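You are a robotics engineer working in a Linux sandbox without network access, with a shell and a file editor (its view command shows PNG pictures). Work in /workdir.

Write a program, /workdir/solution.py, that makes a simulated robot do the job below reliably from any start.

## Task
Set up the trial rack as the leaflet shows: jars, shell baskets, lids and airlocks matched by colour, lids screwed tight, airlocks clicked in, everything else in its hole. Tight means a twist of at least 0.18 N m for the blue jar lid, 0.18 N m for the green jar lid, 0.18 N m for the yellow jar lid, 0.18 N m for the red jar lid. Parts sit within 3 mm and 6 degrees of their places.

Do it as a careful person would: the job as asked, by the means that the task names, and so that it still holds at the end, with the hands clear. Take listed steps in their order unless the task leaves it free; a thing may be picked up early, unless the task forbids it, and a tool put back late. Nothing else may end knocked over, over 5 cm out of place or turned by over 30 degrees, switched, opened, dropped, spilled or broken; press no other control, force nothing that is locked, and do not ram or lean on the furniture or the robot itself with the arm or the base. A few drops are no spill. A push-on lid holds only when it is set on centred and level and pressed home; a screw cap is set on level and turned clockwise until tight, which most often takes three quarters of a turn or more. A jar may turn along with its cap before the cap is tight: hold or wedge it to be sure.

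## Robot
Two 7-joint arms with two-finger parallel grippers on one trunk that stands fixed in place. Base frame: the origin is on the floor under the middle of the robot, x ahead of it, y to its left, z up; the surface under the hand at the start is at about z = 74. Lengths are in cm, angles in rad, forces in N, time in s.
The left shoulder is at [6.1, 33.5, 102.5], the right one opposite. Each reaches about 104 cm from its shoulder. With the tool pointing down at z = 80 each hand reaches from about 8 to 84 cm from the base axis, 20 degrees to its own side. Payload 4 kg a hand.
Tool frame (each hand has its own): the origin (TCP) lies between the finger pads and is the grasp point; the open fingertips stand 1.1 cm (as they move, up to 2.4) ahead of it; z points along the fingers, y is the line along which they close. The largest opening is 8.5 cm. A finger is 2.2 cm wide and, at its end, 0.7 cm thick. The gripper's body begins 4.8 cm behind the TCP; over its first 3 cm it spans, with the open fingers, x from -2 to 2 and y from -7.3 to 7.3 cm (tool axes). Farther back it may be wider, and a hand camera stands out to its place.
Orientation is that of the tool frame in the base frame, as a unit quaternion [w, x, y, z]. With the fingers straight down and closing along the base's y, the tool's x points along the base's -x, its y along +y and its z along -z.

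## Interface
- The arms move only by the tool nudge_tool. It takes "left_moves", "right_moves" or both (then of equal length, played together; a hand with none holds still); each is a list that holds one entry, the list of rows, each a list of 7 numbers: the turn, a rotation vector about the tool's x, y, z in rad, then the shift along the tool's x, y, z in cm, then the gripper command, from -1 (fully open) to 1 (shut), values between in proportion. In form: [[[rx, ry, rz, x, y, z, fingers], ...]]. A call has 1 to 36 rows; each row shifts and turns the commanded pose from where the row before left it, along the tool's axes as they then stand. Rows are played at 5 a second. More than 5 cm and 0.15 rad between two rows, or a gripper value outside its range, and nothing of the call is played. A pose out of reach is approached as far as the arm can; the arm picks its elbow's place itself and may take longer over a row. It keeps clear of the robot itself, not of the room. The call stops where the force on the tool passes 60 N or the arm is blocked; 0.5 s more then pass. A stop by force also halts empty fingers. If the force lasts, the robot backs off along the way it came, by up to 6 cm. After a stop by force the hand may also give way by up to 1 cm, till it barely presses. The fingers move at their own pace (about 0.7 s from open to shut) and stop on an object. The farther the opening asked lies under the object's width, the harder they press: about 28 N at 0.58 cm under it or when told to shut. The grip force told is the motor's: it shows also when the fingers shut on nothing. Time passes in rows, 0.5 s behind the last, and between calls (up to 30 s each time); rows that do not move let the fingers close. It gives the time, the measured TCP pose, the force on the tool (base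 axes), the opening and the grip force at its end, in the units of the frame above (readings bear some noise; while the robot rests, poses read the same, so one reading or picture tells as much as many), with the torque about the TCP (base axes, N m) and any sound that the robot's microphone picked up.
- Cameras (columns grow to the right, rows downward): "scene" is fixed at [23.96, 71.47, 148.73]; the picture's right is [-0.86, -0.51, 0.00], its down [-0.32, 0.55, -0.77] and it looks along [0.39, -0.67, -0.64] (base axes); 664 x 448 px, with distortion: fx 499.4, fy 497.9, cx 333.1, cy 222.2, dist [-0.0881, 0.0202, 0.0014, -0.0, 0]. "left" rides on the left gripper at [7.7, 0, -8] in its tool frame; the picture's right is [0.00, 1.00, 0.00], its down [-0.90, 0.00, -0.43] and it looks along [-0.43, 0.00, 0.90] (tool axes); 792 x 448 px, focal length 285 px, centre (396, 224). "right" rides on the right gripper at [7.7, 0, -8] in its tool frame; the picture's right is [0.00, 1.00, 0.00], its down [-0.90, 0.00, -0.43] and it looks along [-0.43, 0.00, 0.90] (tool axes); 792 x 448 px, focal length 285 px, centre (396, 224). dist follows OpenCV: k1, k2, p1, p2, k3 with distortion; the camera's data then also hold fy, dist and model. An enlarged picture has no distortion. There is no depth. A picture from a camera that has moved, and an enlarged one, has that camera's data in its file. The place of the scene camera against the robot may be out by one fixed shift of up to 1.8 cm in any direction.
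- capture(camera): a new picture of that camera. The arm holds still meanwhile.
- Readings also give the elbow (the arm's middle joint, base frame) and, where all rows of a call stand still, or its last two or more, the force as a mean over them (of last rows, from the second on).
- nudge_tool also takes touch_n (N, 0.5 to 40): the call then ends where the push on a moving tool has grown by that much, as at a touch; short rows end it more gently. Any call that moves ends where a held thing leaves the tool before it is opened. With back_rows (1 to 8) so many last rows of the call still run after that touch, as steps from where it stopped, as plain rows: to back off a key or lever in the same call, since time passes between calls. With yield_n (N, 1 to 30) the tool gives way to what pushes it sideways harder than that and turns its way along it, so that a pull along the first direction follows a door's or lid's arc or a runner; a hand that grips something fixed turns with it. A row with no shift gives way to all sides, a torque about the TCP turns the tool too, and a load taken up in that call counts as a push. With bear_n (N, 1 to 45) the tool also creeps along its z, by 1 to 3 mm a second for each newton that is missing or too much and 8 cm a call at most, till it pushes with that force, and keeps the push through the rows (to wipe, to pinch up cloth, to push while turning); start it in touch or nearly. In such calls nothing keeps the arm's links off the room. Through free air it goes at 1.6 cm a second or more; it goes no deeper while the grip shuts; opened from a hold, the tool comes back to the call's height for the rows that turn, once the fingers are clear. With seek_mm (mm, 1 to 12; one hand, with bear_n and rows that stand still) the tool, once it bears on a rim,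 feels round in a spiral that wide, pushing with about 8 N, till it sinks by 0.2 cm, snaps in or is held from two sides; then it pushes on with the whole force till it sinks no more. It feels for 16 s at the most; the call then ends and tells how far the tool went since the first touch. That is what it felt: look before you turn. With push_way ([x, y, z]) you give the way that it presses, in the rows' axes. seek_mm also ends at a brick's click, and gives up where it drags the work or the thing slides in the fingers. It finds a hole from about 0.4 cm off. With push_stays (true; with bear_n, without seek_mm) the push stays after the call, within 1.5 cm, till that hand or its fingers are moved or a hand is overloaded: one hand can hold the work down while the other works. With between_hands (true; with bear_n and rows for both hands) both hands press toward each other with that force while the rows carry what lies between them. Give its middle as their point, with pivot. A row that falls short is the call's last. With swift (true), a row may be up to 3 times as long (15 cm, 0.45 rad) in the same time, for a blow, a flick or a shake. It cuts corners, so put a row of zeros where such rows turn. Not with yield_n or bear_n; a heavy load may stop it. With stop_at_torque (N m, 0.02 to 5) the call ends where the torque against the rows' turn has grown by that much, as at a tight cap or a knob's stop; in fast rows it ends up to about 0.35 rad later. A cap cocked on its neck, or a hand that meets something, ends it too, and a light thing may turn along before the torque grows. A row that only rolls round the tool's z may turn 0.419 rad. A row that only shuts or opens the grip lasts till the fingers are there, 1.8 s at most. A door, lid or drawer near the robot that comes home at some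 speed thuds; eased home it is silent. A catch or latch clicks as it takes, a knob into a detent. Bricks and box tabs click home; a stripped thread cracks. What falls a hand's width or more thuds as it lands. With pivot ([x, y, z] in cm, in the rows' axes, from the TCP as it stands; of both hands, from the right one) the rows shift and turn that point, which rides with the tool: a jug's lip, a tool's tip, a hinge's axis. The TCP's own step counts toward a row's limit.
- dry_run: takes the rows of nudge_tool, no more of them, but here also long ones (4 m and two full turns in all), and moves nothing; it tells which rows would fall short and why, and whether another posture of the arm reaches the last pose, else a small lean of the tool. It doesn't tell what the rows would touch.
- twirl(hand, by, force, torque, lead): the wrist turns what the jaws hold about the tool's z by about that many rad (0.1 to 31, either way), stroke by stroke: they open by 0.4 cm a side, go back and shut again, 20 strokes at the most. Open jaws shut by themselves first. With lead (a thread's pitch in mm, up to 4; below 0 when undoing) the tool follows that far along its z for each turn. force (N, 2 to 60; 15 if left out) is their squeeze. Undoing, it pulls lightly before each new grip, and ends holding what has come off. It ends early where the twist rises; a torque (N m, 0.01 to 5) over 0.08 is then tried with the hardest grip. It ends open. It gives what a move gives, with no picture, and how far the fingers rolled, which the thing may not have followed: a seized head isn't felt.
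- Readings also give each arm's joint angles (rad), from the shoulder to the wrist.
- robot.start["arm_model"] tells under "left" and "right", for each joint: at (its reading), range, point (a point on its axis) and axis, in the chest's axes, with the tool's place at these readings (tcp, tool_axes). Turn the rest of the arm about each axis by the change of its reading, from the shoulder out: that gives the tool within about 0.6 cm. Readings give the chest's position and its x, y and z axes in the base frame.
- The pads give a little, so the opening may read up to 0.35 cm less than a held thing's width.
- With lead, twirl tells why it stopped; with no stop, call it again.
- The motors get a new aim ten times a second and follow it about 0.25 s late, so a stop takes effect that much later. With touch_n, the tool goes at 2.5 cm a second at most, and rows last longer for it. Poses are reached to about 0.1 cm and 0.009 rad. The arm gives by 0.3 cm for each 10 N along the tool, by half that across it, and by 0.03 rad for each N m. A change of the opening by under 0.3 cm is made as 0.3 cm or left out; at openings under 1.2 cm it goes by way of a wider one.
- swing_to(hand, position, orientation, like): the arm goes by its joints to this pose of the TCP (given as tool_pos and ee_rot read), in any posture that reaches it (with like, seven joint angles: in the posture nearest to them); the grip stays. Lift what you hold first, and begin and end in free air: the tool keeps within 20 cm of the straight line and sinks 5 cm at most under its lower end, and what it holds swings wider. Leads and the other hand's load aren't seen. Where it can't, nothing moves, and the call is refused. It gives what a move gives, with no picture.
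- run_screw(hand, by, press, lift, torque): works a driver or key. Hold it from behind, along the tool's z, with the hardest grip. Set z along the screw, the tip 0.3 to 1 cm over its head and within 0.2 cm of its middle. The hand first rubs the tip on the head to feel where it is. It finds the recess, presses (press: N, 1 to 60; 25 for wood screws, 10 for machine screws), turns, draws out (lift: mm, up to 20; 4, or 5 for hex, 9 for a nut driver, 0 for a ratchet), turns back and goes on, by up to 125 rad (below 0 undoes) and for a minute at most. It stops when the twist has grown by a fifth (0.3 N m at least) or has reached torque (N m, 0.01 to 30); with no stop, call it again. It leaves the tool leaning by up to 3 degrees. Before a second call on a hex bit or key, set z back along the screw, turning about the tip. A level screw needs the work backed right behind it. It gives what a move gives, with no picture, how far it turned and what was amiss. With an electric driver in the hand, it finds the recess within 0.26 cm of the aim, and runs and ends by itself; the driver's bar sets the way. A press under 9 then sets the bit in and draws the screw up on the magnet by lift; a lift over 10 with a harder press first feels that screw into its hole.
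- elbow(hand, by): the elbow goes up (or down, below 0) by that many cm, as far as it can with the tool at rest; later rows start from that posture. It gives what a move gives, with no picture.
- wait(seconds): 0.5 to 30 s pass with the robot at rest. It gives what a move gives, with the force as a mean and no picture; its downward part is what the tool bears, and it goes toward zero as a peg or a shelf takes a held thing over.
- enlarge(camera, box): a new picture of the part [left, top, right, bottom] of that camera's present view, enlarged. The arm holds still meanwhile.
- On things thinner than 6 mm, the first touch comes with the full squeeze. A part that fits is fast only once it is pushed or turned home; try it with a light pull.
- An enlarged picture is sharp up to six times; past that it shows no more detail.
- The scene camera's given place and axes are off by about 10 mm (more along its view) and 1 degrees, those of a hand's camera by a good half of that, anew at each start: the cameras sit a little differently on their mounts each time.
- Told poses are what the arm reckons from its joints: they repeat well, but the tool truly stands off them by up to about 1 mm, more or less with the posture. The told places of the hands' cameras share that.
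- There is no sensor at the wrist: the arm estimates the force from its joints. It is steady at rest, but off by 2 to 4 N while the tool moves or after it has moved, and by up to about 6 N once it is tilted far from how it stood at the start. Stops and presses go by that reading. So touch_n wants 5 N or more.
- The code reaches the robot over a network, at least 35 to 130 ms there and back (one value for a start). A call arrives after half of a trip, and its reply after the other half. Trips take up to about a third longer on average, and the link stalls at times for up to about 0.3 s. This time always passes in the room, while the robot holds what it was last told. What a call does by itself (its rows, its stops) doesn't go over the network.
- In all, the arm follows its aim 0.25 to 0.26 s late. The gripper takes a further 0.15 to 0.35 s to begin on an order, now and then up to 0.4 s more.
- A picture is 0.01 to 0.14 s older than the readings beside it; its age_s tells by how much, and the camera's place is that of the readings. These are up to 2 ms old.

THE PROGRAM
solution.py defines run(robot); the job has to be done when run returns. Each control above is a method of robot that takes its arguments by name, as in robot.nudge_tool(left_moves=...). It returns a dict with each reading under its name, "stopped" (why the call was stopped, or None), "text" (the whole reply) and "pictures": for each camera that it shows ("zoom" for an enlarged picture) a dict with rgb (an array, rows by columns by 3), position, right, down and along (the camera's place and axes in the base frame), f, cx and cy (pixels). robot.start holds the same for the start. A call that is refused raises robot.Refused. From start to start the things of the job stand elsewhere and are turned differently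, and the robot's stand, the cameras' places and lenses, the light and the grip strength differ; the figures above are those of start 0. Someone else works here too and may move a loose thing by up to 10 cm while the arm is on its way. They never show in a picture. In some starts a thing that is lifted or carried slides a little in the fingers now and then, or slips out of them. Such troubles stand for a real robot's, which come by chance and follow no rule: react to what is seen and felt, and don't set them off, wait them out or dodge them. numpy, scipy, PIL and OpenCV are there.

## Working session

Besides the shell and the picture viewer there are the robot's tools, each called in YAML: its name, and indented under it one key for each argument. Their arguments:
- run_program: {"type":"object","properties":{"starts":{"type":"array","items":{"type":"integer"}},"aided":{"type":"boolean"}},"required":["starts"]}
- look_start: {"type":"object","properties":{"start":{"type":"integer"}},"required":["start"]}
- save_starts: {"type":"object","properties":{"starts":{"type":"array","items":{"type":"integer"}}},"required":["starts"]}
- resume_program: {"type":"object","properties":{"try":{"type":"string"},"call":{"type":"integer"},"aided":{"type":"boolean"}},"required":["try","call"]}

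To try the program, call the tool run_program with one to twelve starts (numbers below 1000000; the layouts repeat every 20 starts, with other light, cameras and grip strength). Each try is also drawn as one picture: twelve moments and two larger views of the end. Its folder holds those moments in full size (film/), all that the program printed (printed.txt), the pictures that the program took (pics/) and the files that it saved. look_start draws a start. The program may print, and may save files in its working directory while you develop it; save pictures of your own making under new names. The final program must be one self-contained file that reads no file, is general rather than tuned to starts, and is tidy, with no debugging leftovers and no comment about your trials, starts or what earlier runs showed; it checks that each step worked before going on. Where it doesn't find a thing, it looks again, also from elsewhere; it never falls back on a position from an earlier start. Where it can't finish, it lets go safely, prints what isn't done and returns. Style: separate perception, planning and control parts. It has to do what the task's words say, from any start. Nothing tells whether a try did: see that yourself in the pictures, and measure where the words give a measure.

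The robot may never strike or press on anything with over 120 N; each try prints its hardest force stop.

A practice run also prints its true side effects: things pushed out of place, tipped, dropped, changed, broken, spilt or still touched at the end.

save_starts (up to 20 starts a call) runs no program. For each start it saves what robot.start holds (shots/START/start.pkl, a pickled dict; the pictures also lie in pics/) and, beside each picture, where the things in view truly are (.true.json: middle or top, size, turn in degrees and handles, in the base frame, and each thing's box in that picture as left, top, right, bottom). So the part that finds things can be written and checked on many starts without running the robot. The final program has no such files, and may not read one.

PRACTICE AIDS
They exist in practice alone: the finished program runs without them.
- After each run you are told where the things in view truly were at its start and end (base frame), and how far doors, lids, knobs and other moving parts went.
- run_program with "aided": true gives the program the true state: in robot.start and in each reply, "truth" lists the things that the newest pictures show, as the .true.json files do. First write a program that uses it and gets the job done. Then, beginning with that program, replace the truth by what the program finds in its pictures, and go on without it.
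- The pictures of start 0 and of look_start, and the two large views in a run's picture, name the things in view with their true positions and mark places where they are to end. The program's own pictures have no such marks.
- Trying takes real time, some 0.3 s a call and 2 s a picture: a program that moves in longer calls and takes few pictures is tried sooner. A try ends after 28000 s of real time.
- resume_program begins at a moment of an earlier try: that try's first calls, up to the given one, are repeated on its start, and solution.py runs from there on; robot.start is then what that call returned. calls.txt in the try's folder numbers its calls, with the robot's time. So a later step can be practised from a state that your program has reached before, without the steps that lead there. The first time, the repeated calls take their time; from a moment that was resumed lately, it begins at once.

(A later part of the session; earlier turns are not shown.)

View /tmp/a.png

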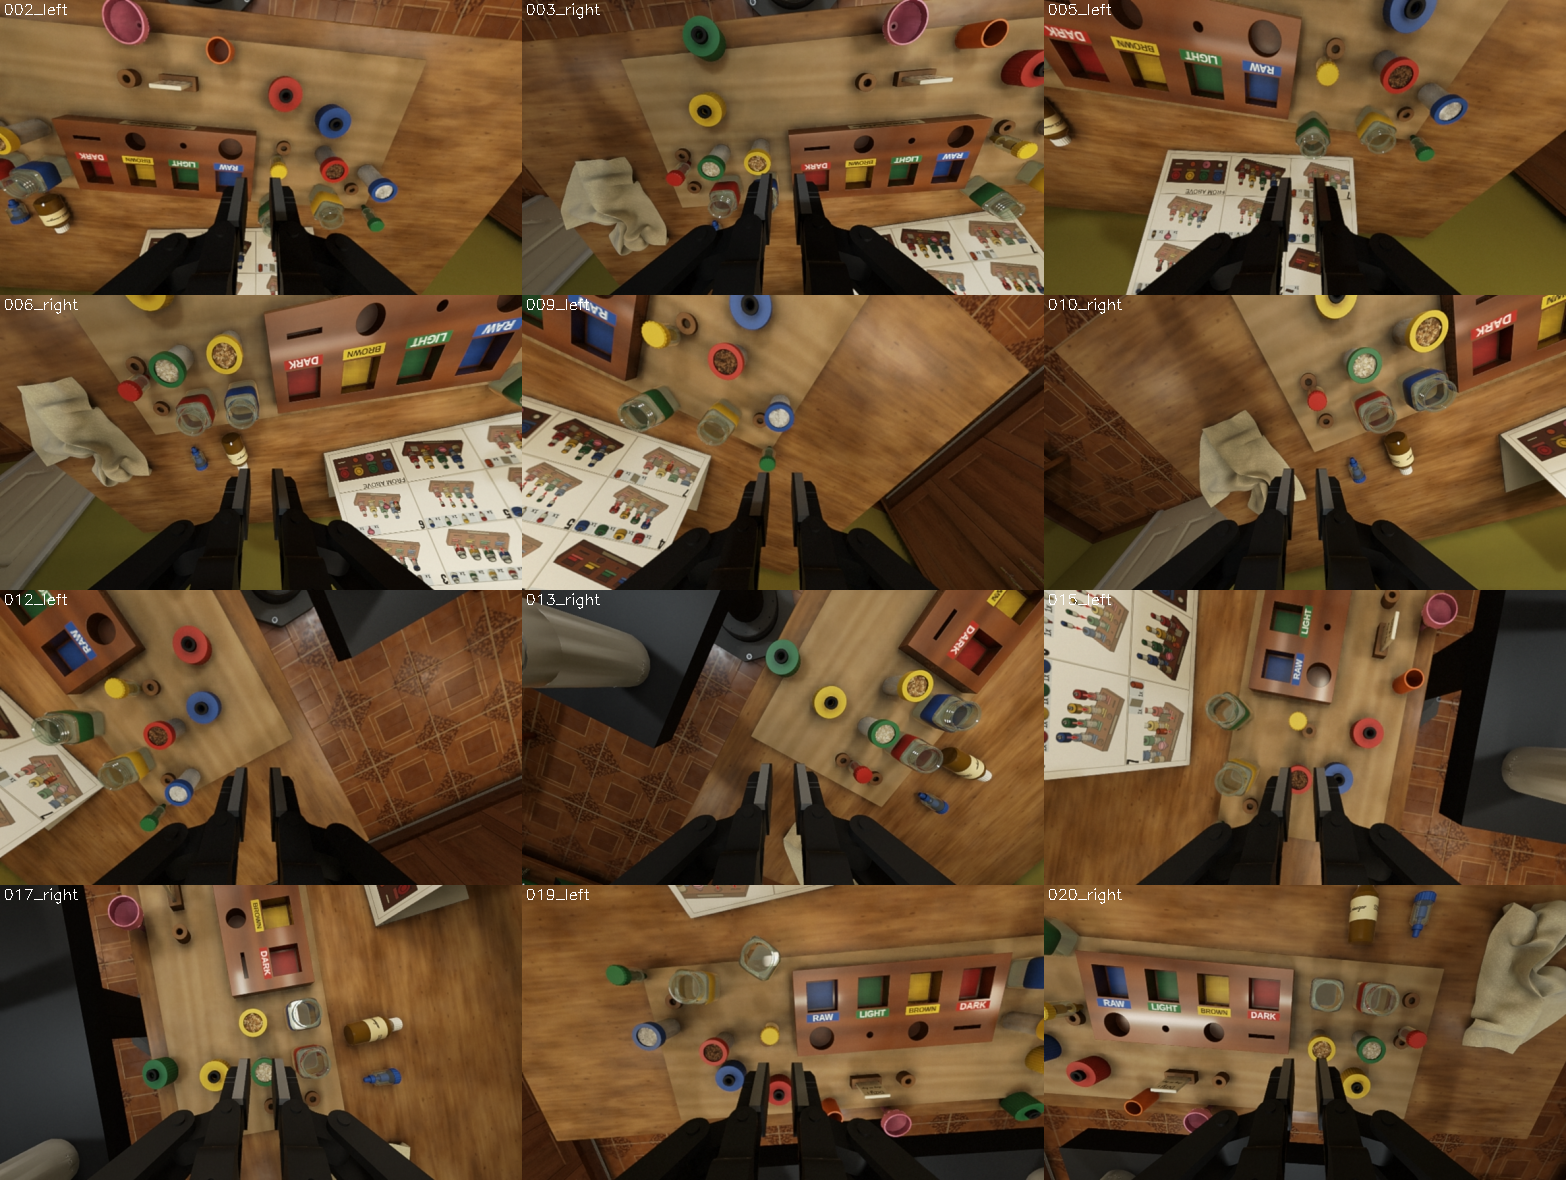

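```bash
cd /workdir && ls -la . src tools && cat src/00_head.py src/40_kinematics.py tools/build.py
```

```text
.:
total 48
drwxr-xr-x  8 agent agent  4096 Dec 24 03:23 .
drwxr-xr-x 22 root  root   4096 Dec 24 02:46 ..
drwxr-xr-x  2 agent agent  4096 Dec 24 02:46 pics
drwxr-xr-x 27 agent agent  4096 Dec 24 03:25 runs
drwxr-xr-x 22 agent agent  4096 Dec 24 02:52 shots
-rw-r--r--  1 agent agent 11728 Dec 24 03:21 solution.py
drwxr-xr-x  2 agent agent  4096 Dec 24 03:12 src
drwxr-xr-x  3 agent agent  4096 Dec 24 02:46 start0
drwxr-xr-x  2 agent agent  4096 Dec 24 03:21 tools

src:
total 20
drwxr-xr-x 2 agent agent 4096 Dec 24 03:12 .
drwxr-xr-x 8 agent agent 4096 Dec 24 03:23 ..
-rw-r--r-- 1 agent agent 2501 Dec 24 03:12 00_head.py
-rw-r--r-- 1 agent agent 5155 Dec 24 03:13 40_kinematics.py

tools:
total 44
drwxr-xr-x 2 agent agent 4096 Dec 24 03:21 .
drwxr-xr-x 8 agent agent 4096 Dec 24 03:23 ..
-rw-r--r-- 1 agent agent 3612 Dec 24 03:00 ba.py
-rwxr-xr-x 1 agent agent  374 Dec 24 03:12 build.py
-rw-r--r-- 1 agent agent 2197 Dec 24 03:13 exp2.py
-rw-r--r-- 1 agent agent 1002 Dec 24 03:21 exp3.py
-rw-r--r-- 1 agent agent 2477 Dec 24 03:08 exp_base.py
-rw-r--r-- 1 agent agent 3067 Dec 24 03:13 exp_rig.py
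-rw-r--r-- 1 agent agent 7656 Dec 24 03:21 lib.py
-rwxr-xr-x 1 agent agent  482 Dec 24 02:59 mont.py
"""Sets up the trial rack as its leaflet shows.

Sections: geometry, models of the things, perception, kinematics, planning, control, the job.
Lengths are in cm and angles in rad; poses are 4 x 4 matrices in the base frame unless named otherwise.
"""
import itertools
from dataclasses import dataclass, field

import cv2
import numpy as np
from scipy import ndimage
from scipy.spatial.transform import Rotation

# ======================================================================================================
# Geometry
# ======================================================================================================

X, Y, Z = np.eye(3)
HANDS = ("left", "right")
SIDE = {"left": 1.0, "right": -1.0}
TOOL_DOWN = np.diag([-1.0, 1.0, -1.0])


def unit(v):
    return v / np.maximum(np.linalg.norm(v, axis=-1, keepdims=True), 1e-12)


def wrap(angle):
    return (angle + np.pi) % (2 * np.pi) - np.pi


def turn(rotvec):
    return Rotation.from_rotvec(rotvec).as_matrix()


def rotvec_of(rot):
    return Rotation.from_matrix(rot).as_rotvec()


def pose(position=(0, 0, 0), rot=np.eye(3)):
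    position, rot = np.asarray(position, float), np.asarray(rot, float)
    out = np.zeros(np.broadcast_shapes(position.shape[:-1], rot.shape[:-2]) + (4, 4))
    out[..., :3, :3], out[..., :3, 3], out[..., 3, 3] = rot, position, 1
    return out


def inverse(frame):
    rot = np.swapaxes(frame[..., :3, :3], -1, -2)
    return pose(-(rot @ frame[..., :3, 3:])[..., 0], rot)


def apply(frame, points):
    """Points (n, 3) of one frame or of a stack of frames, in the outer frame."""
    return np.asarray(points, float) @ np.swapaxes(frame[..., :3, :3], -1, -2) + frame[..., None, :3, 3]


def shifted(frame, by):
    out = np.array(frame, float)
    out[..., :3, 3] += by
    return out


def swing(a, b):
    """Rotation vector of the shortest turn from direction a to direction b."""
    axis = np.cross(a, b)
    size = np.linalg.norm(axis, axis=-1, keepdims=True)
    return unit(axis + 1e-9 * X) * np.arctan2(size, np.sum(a * b, axis=-1, keepdims=True))


def angle_between(a, b):
    return float(np.arccos(np.clip(unit(a) @ unit(b), -1, 1)))


def tool_rot(yaw, lean=(0, 0, 0)):
    """Tool pointing down, turned by yaw about the vertical, then leant by a rotation vector."""
    return turn(lean) @ turn(yaw * Z) @ TOOL_DOWN


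def yaw_and_lean(rot):
    lean = swing(-Z, rot[:, 2])
    upright = turn(-lean) @ rot @ TOOL_DOWN
    return np.arctan2(upright[1, 0], upright[0, 0]), lean


# ======================================================================================================
# Kinematics
# ======================================================================================================

class Kinematics:
    """One arm's joints, for stacks of postures at a time."""

    ELBOW_OUT = -0.6                                         # third joint of the preferred posture
    USABLE = np.array([[-2.7, 2.7], [-2.0, 2.0], [-2.7, 2.7], [0.2, 2.4], [-2.6, 2.6], [-1.95, 1.95], [-2.85, 2.85]])

    def __init__(self, hand, start):
        model = start["arm_model"][hand]
        chest = pose(start["chest position"], np.array(start["chest axes"]).T)
        self.side = SIDE[hand]
        self.at = np.array(model["at"])
        self.points = apply(chest, model["point"])
        self.axes = unit(np.array(model["axis"]) @ chest[:3, :3].T)
        self.tool = chest @ pose(model["tcp"], Rotation.from_matrix(np.array(model["tool_axes"]).T).as_matrix())
        self.shoulder = self.points[1]

    def forward(self, joints):
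        """Tool poses, and a point and the direction of each joint's axis."""
        frame = np.tile(np.eye(4), (len(joints), 1, 1))
        points, axes = [], []
        for point, axis, angle in zip(self.points, self.axes, (joints - self.at).T):
            points.append(frame[:, :3, :3] @ point + frame[:, :3, 3])
            axes.append(frame[:, :3, :3] @ axis)
            rot = turn(angle[:, None] * axis)
            frame = frame @ pose(point - rot @ point, rot)
        return frame @ self.tool, np.stack(points, 1), np.stack(axes, 1)

    def solve(self, goals):
        """Preferred postures for tool poses, and how far each keeps from the joints' usable ends (< 0: no)."""
        goals = goals.reshape(-1, 4, 4)
        joints = np.tile([0.0, 0.7, self.ELBOW_OUT, 1.1, 0.35, 1.4, 0.0], (len(goals), 1))
        offset = goals[:, :3, 3] - 31 * goals[:, :3, 2] - self.shoulder
        joints[:, 0] = -self.side * np.arctan2(offset[:, 1], offset[:, 0]) - 0.3
        tools, _, axes = self.forward(joints)
        wanted = (turn(swing(goals[:, :3, 2], tools[:, :3, 2])) @ goals[:, :3, :1])[..., 0]
        joints[:, 6] = np.arctan2(np.sum(np.cross(tools[:, :3, 0], wanted) * axes[:, 6], 1),
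                                  np.sum(tools[:, :3, 0] * wanted, 1))
        free = [0, 1, 3, 4, 5, 6]
        for _ in range(16):
            tools, points, axes = self.forward(joints)
            error = np.hstack([(goals[:, :3, 3] - tools[:, :3, 3]) / 30,
                               rotvec_of(goals[:, :3, :3] @ tools[:, :3, :3].transpose(0, 2, 1))])
            jac = np.concatenate([np.cross(axes, tools[:, None, :3, 3] - points) / 30, axes], 2)[:, free]
            step = np.linalg.solve(jac @ jac.transpose(0, 2, 1) + 1e-3 * np.eye(6), jac @ error[..., None])[..., 0]
            joints[:, free] += step / np.maximum(1, np.abs(step).max(1, keepdims=True) / 0.5)
            joints[:, 3] = np.maximum(joints[:, 3], 0.08)
        joints = wrap(joints)
        margin = np.minimum(joints - self.USABLE[:, 0], self.USABLE[:, 1] - joints).min(1)
        return joints, np.where(np.linalg.norm(error, axis=1) < 0.005, margin, -1.0)

    def follow(self, joints, path):
        """The postures that the arm takes along a path of tool poses, or None where it would leave its usable range."""
        postures = []
        for goal in path:
            for _ in range(12):
                tools, points, axes = (part[0] for part in self.forward(joints[None]))
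                error = np.r_[(goal[:3, 3] - tools[:3, 3]) / 30, rotvec_of(goal[:3, :3] @ tools[:3, :3].T)]
                if np.linalg.norm(error) < 0.002:
                    break
                jac = np.hstack([np.cross(axes, tools[:3, 3] - points) / 30, axes])
                step = jac @ np.linalg.solve(jac.T @ jac + 1e-5 * np.eye(6), error)
                joints = joints + step / max(1, np.abs(step).max() / 0.15)
            else:
                return None
            if np.any(joints < self.USABLE[:, 0] - 0.08) or np.any(joints > self.USABLE[:, 1] + 0.08):
                return None
            postures.append(joints)
        return np.array(postures)

    def unwound(self, tool):
        """The tool's yaw, counted from the middle of the wrist's range so that paths never cross the wrist's stop."""
        yaw, lean = yaw_and_lean(tool[:3, :3])
        offset = tool[:3, 3] - 31 * tool[:3, 2] - self.shoulder
        middle = np.arctan2(offset[1], offset[0]) + self.side * (np.pi - 0.3)
        return middle + wrap(yaw - middle), lean

    def line(self, start, end, step=4.0, roll=0.14):
        """Tool poses in even steps from one pose to another."""
        (yaw0, lean0), (yaw1, lean1) = self.unwound(start), self.unwound(end)
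        shift = end[:3, 3] - start[:3, 3]
        count = int(np.ceil(max(np.linalg.norm(shift) / step,
                                (abs(yaw1 - yaw0) + np.linalg.norm(lean1 - lean0)) / roll, 1e-6)))
        return [pose(start[:3, 3] + s * shift, tool_rot(yaw0 + s * (yaw1 - yaw0), lean0 + s * (lean1 - lean0)))
                for s in np.arange(1, count + 1) / count]

#!/usr/bin/env python3
"""build.py [extra files...]: concatenates src/*.py (+ extras) into solution.py and lib.py"""
import glob,sys,os
os.chdir('/workdir')
body=''.join(open(f).read() for f in sorted(glob.glob('src/[0-9]*.py')))
open('tools/lib.py','w').write(body)
open('solution.py','w').write(body.rstrip('\n')+'\n'+''.join('\n\n'+open(f).read() for f in sys.argv[1:]))
```

```bash
cd /workdir && cat tools/exp_rig.py tools/exp2.py tools/exp3.py; ls runs runs/007_start20 runs/007_start20/pics; cat shots/0/pics/*scene.true.json | head -80
```

```text
import pickle, time
def qR(q): return Rotation.from_quat([q[1],q[2],q[3],q[0]]).as_matrix()
def G(w): return float(np.clip(1-2*w/8.5,-1,1))
def TP(p,yaw=0,lean=(0,0,0)): return pose(p,tool_rot(np.radians(yaw),np.radians(lean)))
class H:
    def __init__(s,robot):
        s.r=robot; s.last=robot.start; s.grip={'left':-1,'right':-1}; s.log=[]
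        s.cmd={h:s.pose(h) for h in HANDS}; s.k={h:Kinematics(h,robot.start) for h in HANDS}; s.quiet=False
    def pose(s,h): return pose(s.last[h+'_tool_pos'], qR(s.last[h+'_ee_rot']))
    def call(s,name,**kw):
        t=time.time()
        r=getattr(s.r,name)(**kw)
        if 'left_tool_pos' in r: s.last=r
        s.log.append((name,kw,{k:v for k,v in r.items() if k!='pictures'},{c:{k:v for k,v in p.items() if k!='rgb'} for c,p in r.get('pictures',{}).items()}))
        s.dt=time.time()-t; s.save()
        return r
    def extra(s,r):
        return [l for l in r['text'].split('\n') if not l.startswith(('left_','right_','chest','time_s','left joints','right joints'))]
    def rows(s,h,path):
        out=[]
        for T in path:
            D=inverse(s.cmd[h])@T; s.cmd[h]=T
            out.append([float(x) for x in (*rotvec_of(D[:3,:3]),*D[:3,3],s.grip[h])])
        return out
    def both(s,goals):
        rows={h:s.rows(h,s.k[h].line(s.cmd[h],T)) for h,T in goals.items()}
        n=max(map(len,rows.values()))
        for h in rows: rows[h]+=[[0,0,0,0,0,0,s.grip[h]]]*(n-len(rows[h]))
        for i in range(0,n,36): r=s.call('nudge_tool',**{h+'_moves':[v[i:i+36]] for h,v in rows.items()})
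        if s.extra(r): print(s.extra(r)); s.cmd={h:s.pose(h) for h in HANDS}
    def swing(s,h,T):
        q,m=s.k[h].solve(T); x,y,z,w=Rotation.from_matrix(T[:3,:3]).as_quat()
        r=s.call('swing_to',hand=h,position=T[:3,3].tolist(),orientation=[w,x,y,z],like=q[0].tolist())
        s.cmd[h]=s.pose(h); print('swing',h,r['time_s'],np.round(s.cmd[h][:3,3]-T[:3,3],2),np.round(r[h+'_joint angles']-q[0],2),s.extra(r)); s.cmd[h]=T
    def move(s,h,T=None,g=None,step=4.,pad=0,**kw):
        if g is not None: s.grip[h]=g
        if T is None: T=s.cmd[h]
        elif np.shape(T)==(3,): T=pose(T,s.cmd[h][:3,:3])
        rows=s.rows(h,s.k[h].line(s.cmd[h],T,step))+[[0,0,0,0,0,0,s.grip[h]]]*pad
        for i in range(0,len(rows),36):
            r=s.call('nudge_tool',**{h+'_moves':[rows[i:i+36]]},**kw)
            if s.extra(r): break
        Q=s.pose(h)
        if not s.quiet or s.extra(r) or kw: print(h[0],r['time_s'],Q[:3,3].tolist(),'F',r[h+'_ft_force'],r[h+'_torque'],'o',r[h+'_opening'],r[h+'_grasp_force'],'rt%.1f'%s.dt,s.extra(r) or '')
        if r['stopped'] or kw or np.linalg.norm((Q-T)[:3,3])>.5: s.cmd[h]=Q
        return r
    def save(s): pickle.dump(s.log,open('log.pkl','wb'))
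    def cap(s,h): return s.call('capture',camera=h)
    def truth(s,n):
        for t in s.last.get('truth',[]):
            if t['name']==n: print('   TRUTH',n,t['centre'],t['yaw'],t['tilt'],t['foot_top_z'],{k:v for k,v in t.items() if k not in ('name','centre','size','yaw','tilt','foot_top_z','box')} or '')
def run(robot):
    h=H(robot); h.quiet=True; cap=h.cap
    def pick(hand,xy,z,yaw,w):
        h.move(hand,TP([*xy,98],yaw),g=G(w+1.4))
        h.move(hand,[*xy,z+5]); cap(hand)
        h.move(hand,[*xy,z],step=1.5)
        r=h.move(hand,g=1); print('grip',r[hand+'_opening'],r[hand+'_grasp_force'])
        h.move(hand,[*xy,97],step=3)
    def place(hand,P,z,w,name,touch=6,step=0.5):
        h.move(hand,TP([*P,96])); h.move(hand,[*P,z]); cap(hand)
        h.move(hand,[*P,z-9],step=step,touch_n=touch); cap(hand); h.truth(name)
    def leave(hand,w,name):
        h.move(hand,g=G(w+1.2)); h.move(hand,TP([*h.cmd[hand][:2,3],96])); cap(hand); h.truth(name)
    def park(hand): h.move(hand,TP([38,45*SIDE[hand],105],45*SIDE[hand]))
    P=(61.83,-0.75)
    h.swing('right',TP([43,-33,107.7],-10))
    pick('left',(68.5,18.7),80.9,45,5); place('left',P,85,5,'green trial jar'); leave('left',5,'green trial jar'); park('left')
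    pick('right',(52.7,-36.4),83.0,-20,4.4); place('right',P,92.5,4.4,'green shell basket'); leave('right',4.4,'green shell basket')
    pick('right',(45.7,-24.9),78.0,0,5.4); place('right',P,89,5.4,'green jar lid')
    r=h.call('twirl',hand='right',by=12,force=15,torque=0.25,lead=3); print(r['text'], h.dt); h.cmd['right']=h.pose('right')
    cap('right'); h.truth('green jar lid');h.truth('green trial jar')
    h.move('right',g=G(6.6)); h.move('right',[*P,95]); h.move('right',TP([*P,95])); cap('right'); h.truth('green jar lid');park('right')
    pick('left',(62.8,38.8),81.3,30,3); place('left',P,95,3,'green airlock',25,0.3); leave('left',3,'green airlock')
    pick('left',(44.2,-11.6),81.3,0,5.2); place('left',(54.48,-0.5),85.5,5.2,'small pink funnel'); leave('left',5.2,'small pink funnel')
    pick('left',(37.4,2.9),80,0,3.4); place('left',(54.48,-9),85,3.4,'dosing cup'); leave('left',3.4,'dosing cup'); park('left')
    pick('right',(44,-1),81,0,4.5); place('right',(54.48,-17.5),86,4.5,'batch marker'); leave('right',4.5,'batch marker')
    pick('right',(37.4,-31.7),82.5,-10,4.2); place('right',(54.48,8),87.5,4.2,'small vinegar bottle'); leave('right',4.2,'small vinegar bottle'); park('right')
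    h.call('enlarge',camera='scene',box=[300,170,420,290])
SURVEY=[(-12,18,5,0,0),(-1,19,10,15,0),(-3,40,25,5,0),(-18,38,60,-10,0),(-4,28,100,-25,0),(0,20,175,-10,0)]
def run(robot):
    h=H(robot)
    m=[t for t in robot.start['truth'] if t['name']=='batch marker'][0]['centre']
    xr,yr=m[0]+14.8,m[1]-4
    for hand in HANDS:
        q,_=h.k[hand].solve(h.cmd[hand])
        if np.abs(q[0]-robot.start[hand+'_joint angles']).max()>0.5:
            p=h.cmd[hand][:3,3].copy(); p[2]=106
            h.swing(hand,TP(p,SIDE[hand]*15))
        h.grip[hand]=G(1.4)
    for dx,dy,yaw,pitch,_ in SURVEY:
        goals={}
        for hand in HANDS:
            s=SIDE[hand]
            T=pose([xr+dx,yr+s*dy,101],tool_rot(np.radians(s*yaw))@turn(-np.radians(pitch)*Y))
            for k in range(30):
                q,mg=h.k[hand].solve(T)
                if mg[0]>0.05: break
                if abs(q[0,6])>2.7: T[:3,:3]=turn(s*0.08*Z)@T[:3,:3]
                else: T[0,3]-=1
            goals[hand]=T
        h.both(goals)
        for hand in HANDS: h.cap(hand)
runs:
002_start0
003_start0
004_start0
005_start0
006_start0
007_start20
007_start21
007_start22
007_start23
008_start24
008_start25
008_start26
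008_start27
008_start28
008_start29
008_start30
008_start31
009_start32
009_start33
009_start34
009_start35
009_start36
009_start37
009_start38
009_start39

runs/007_start20:
calls.txt
film
film.png
log.pkl
pics
printed.txt
solution.py

runs/007_start20/pics:
000_left.json
000_left.png
000_right.json
000_right.png
000_scene.json
000_scene.png
004_left.json
004_left.png
005_right.json
005_right.png
007_left.json
007_left.png
008_right.json
008_right.png
010_left.json
010_left.png
011_right.json
011_right.png
014_left.json
014_left.png
015_right.json
015_right.png
017_left.json
017_left.png
018_right.json
018_right.png
021_left.json
021_left.png
022_right.json
022_right.png
{"time_s": 0.0, "things": [{"name": "blue trial jar", "centre": [64.9, -31.4, 78.9], "size": [5.0, 5.0, 8.0], "yaw": -2.0, "tilt": 0, "foot_top_z": [74.9, 82.9], "box": [394, 135, 414, 171]}, {"name": "blue shell basket", "centre": [52.8, 35.5, 78.5], "size": [4.4, 4.4, 7.2], "yaw": -124.0, "tilt": 0, "foot_top_z": [74.9, 82.1], "box": [286, 342, 314, 386]}, {"name": "green trial jar", "centre": [68.5, 18.7, 78.9], "size": [5.0, 5.0, 8.0], "yaw": 135.0, "tilt": 0, "foot_top_z": [74.9, 82.9], "box": [266, 244, 295, 286]}, {"name": "green shell basket", "centre": [52.7, -36.4, 78.5], "size": [4.4, 4.4, 7.2], "yaw": 172.0, "tilt": 0, "foot_top_z": [74.9, 82.1], "box": [445, 142, 464, 172]}, {"name": "yellow trial jar", "centre": [63.0, 26.0, 78.9], "size": [5.0, 5.0, 8.0], "yaw": -90.0, "tilt": 0, "foot_top_z": [74.9, 82.9], "box": [266, 278, 301, 328]}, {"name": "yellow shell basket", "centre": [54.5, -28.0, 78.5], "size": [4.4, 4.4, 7.2], "yaw": -90.0, "tilt": 0, "foot_top_z": [74.9, 82.1], "box": [426, 155, 446, 187]}, {"name": "red trial jar", "centre": [71.3, -41.6, 78.5], "size": [5.0, 5.0, 8.0], "yaw":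 -31.0, "tilt": 13, "foot_top_z": [73.8, 83.1], "box": [394, 125, 408, 143]}, {"name": "red shell basket", "centre": [55.0, 26.0, 78.5], "size": [4.4, 4.4, 7.2], "yaw": -90.0, "tilt": 0, "foot_top_z": [74.9, 82.1], "box": [307, 298, 332, 340]}, {"name": "small vinegar bottle", "centre": [37.4, -31.7, 79.6], "size": [4.2, 4.2, 9.5], "yaw": 88.0, "tilt": 0, "foot_top_z": [74.9, 84.4], "box": [494, 161, 518, 201]}, {"name": "small pink funnel", "centre": [44.2, -11.6, 77.8], "size": [5.2, 5.2, 5.8], "yaw": -45.0, "tilt": 0, "foot_top_z": [74.9, 80.7], "box": [440, 207, 464, 232]}, {"name": "dosing cup", "centre": [37.4, 2.9, 77.2], "size": [3.4, 3.4, 4.6], "yaw": 126.0, "tilt": 0, "foot_top_z": [74.9, 79.5], "box": [447, 266, 468, 294]}, {"name": "batch marker", "centre": [44.0, -1.0, 77.9], "size": [4.5, 0.6, 6.0], "yaw": -90.0, "tilt": 0, "foot_top_z": [74.9, 80.9], "box": [428, 237, 441, 266]}, {"name": "blue jar lid", "centre": [41.9, 26.0, 76.8], "size": [5.4, 5.4, 3.8], "yaw": 57.0, "tilt": 0, "foot_top_z": [74.9, 78.7], "box": [370, 340, 402, 377]}, {"name": "blue airlock", "centre": [70.1, -49.9, 77.1], "size": [3.0, 3.0, 6.2], "yaw": 175.0, "tilt": 0, "foot_top_z": [74.0, 80.2]}, {"name": "green jar lid", "centre": [45.7, -24.9, 76.8], "size": [5.4, 5.4, 3.8], "yaw": -173.0, "tilt": 0, "foot_top_z": [74.9, 78.7], "box": [451, 184, 475, 208]}, {"name": "green airlock", "centre": [62.8, 38.8, 78.0], "size": [3.0, 3.0, 6.2], "yaw": -149.0, "tilt": 0, "foot_top_z": [74.9, 81.1], "box": [230, 338, 251, 369]}]}
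```

View /workdir/start0/pics/000_scene.png

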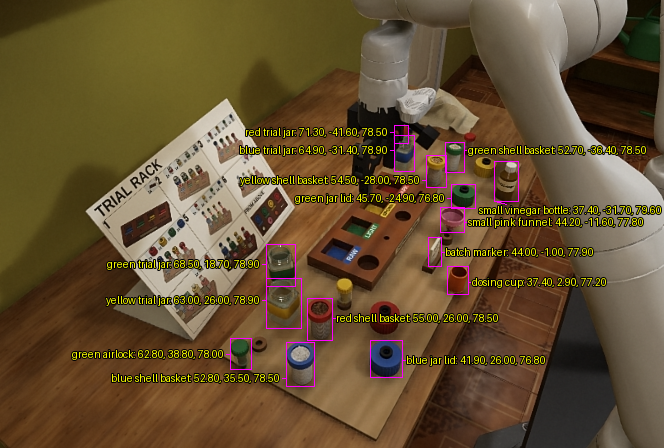

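```bash
cd /workdir && cat tools/mont.py && python3 tools/mont.py /tmp/a.png 2 1 runs/007_start20/pics/0{00,04,07,10,14,17}_left.png && python3 tools/mont.py /tmp/b.png 2 1 runs/007_start20/pics/0{00,05,08,11,15,18}_right.png; ls runs/006_start0/pics runs/004_start0/pics runs/003_start0/pics | grep png | tr '\n' ' '; cat runs/007_start20/pics/004_left.json
```

```text
#!/usr/bin/env python3
import sys,cv2,numpy as np
out=sys.argv[1]; cols=int(sys.argv[2]); scale=float(sys.argv[3]); fs=sys.argv[4:]
ims=[]
for f in fs:
    im=cv2.imread(f); im=cv2.resize(im,(int(792*scale),int(448*scale)),interpolation=cv2.INTER_AREA)
    cv2.putText(im,f.split('/')[-1][:-4],(3,14),0,0.5,(255,255,255),1); ims.append(im)
while len(ims)%cols: ims.append(np.zeros_like(ims[0]))
cv2.imwrite(out,np.vstack([np.hstack(ims[i:i+cols]) for i in range(0,len(ims),cols)]))
000_left.png 000_right.png 000_scene.png 003_left.png 005_left.png 008_left.png 010_left.png 012_left.png 015_left.png 017_left.png 020_left.png 022_left.png 024_left.png 027_left.png 029_left.png 032_left.png 034_left.png 036_left.png 038_left.png 041_left.png 043_left.png 000_left.png 000_right.png 000_scene.png 008_left.png 015_left.png 017_left.png 022_right.png 023_zoom.png 030_left.png 033_left.png 036_left.png 045_right.png 051_right.png 053_right.png 058_left.png 059_zoom.png 066_right.png 000_left.png 000_right.png 000_scene.png 005_left.png 012_left.png 015_left.png 019_left.png 024_right.png 031_right.png 034_right.png 037_right.png 041_right.png 048_right.png 051_right.png 054_right.png 059_right.png 064_left.png 071_left.png 074_left.png 077_left.png 080_left.png 087_left.png 090_left.png 093_left.png 096_left.png 103_left.png 105_left.png 109_left.png 114_right.png 121_right.png 123_right.png 126_right.png 129_right.png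 136_right.png 138_right.png 142_right.png 144_zoom.png {"position": [39.13, 12.24, 109.05], "right": [-0.087, 0.9962, 0.0026], "down": [0.9, 0.0776, 0.4289], "along": [0.427, 0.0396, -0.9033], "f": 285.4, "cx": 396.0, "cy": 224.0, "age_s": 0.098}
```

View /tmp/a.png

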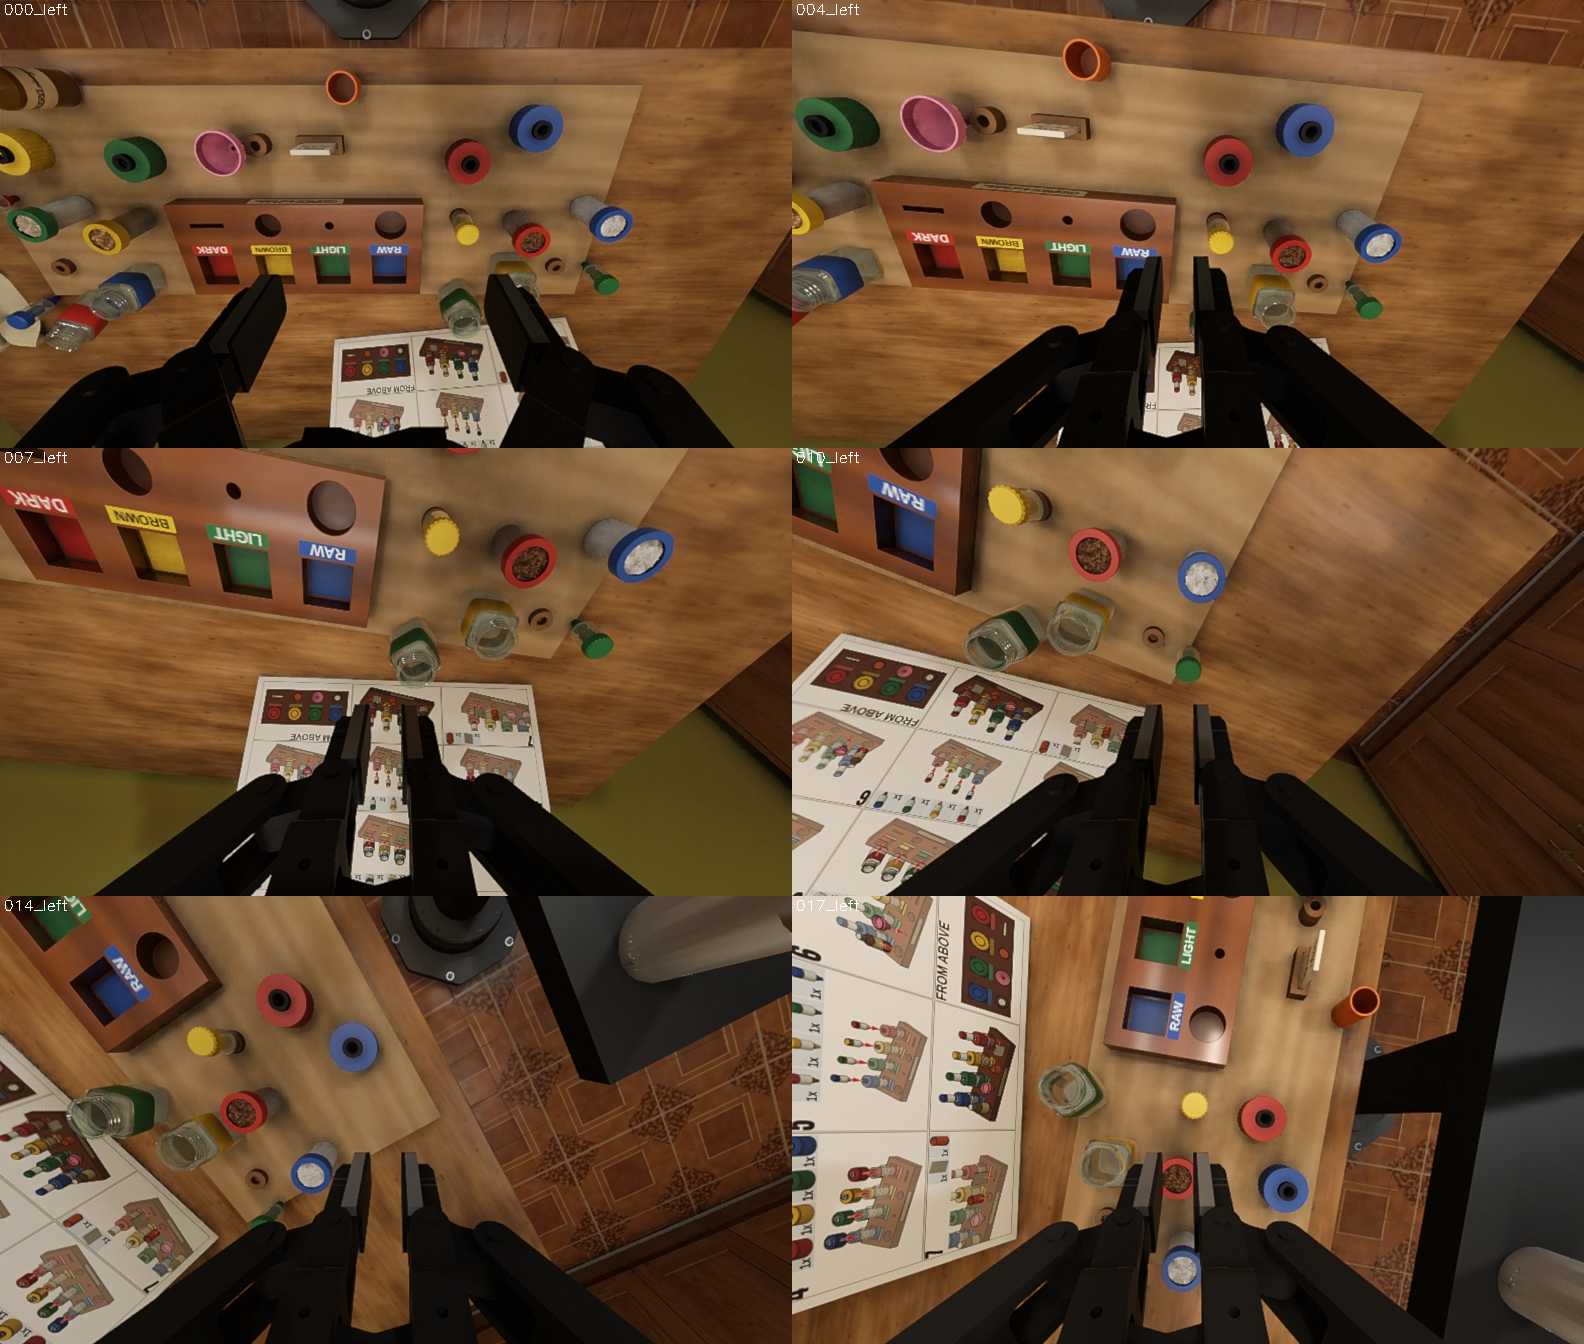

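View /tmp/b.png

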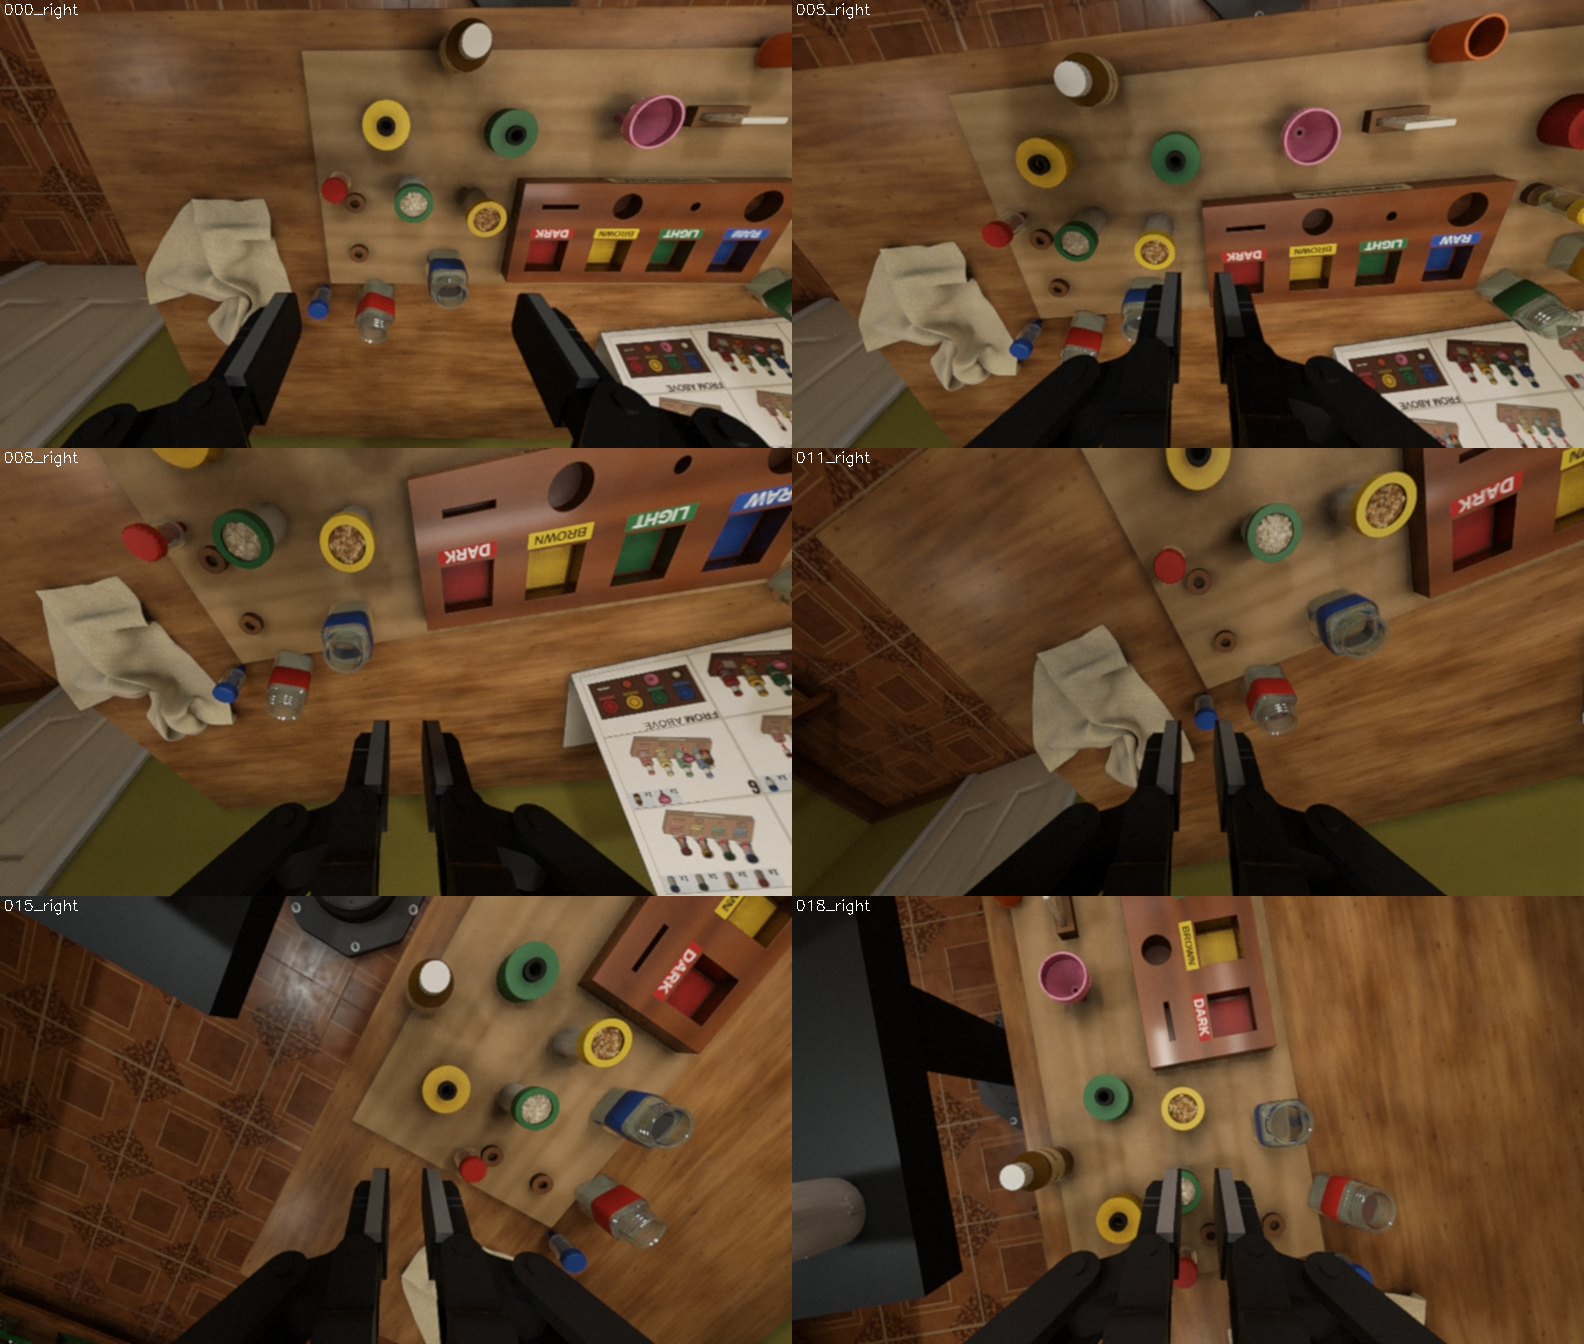

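```bash
cd /workdir && python3 tools/mont.py /tmp/a.png 2 1 runs/006_start0/pics/0{05_left,12_left,19_left,24_right,31_right,37_right,41_right,48_right}.png && python3 tools/mont.py /tmp/b.png 2 1 runs/006_start0/pics/{059_right,064_left,071_left,080_left,087_left,103_left,121_right,136_right}.png
```

```text
(no output)
```

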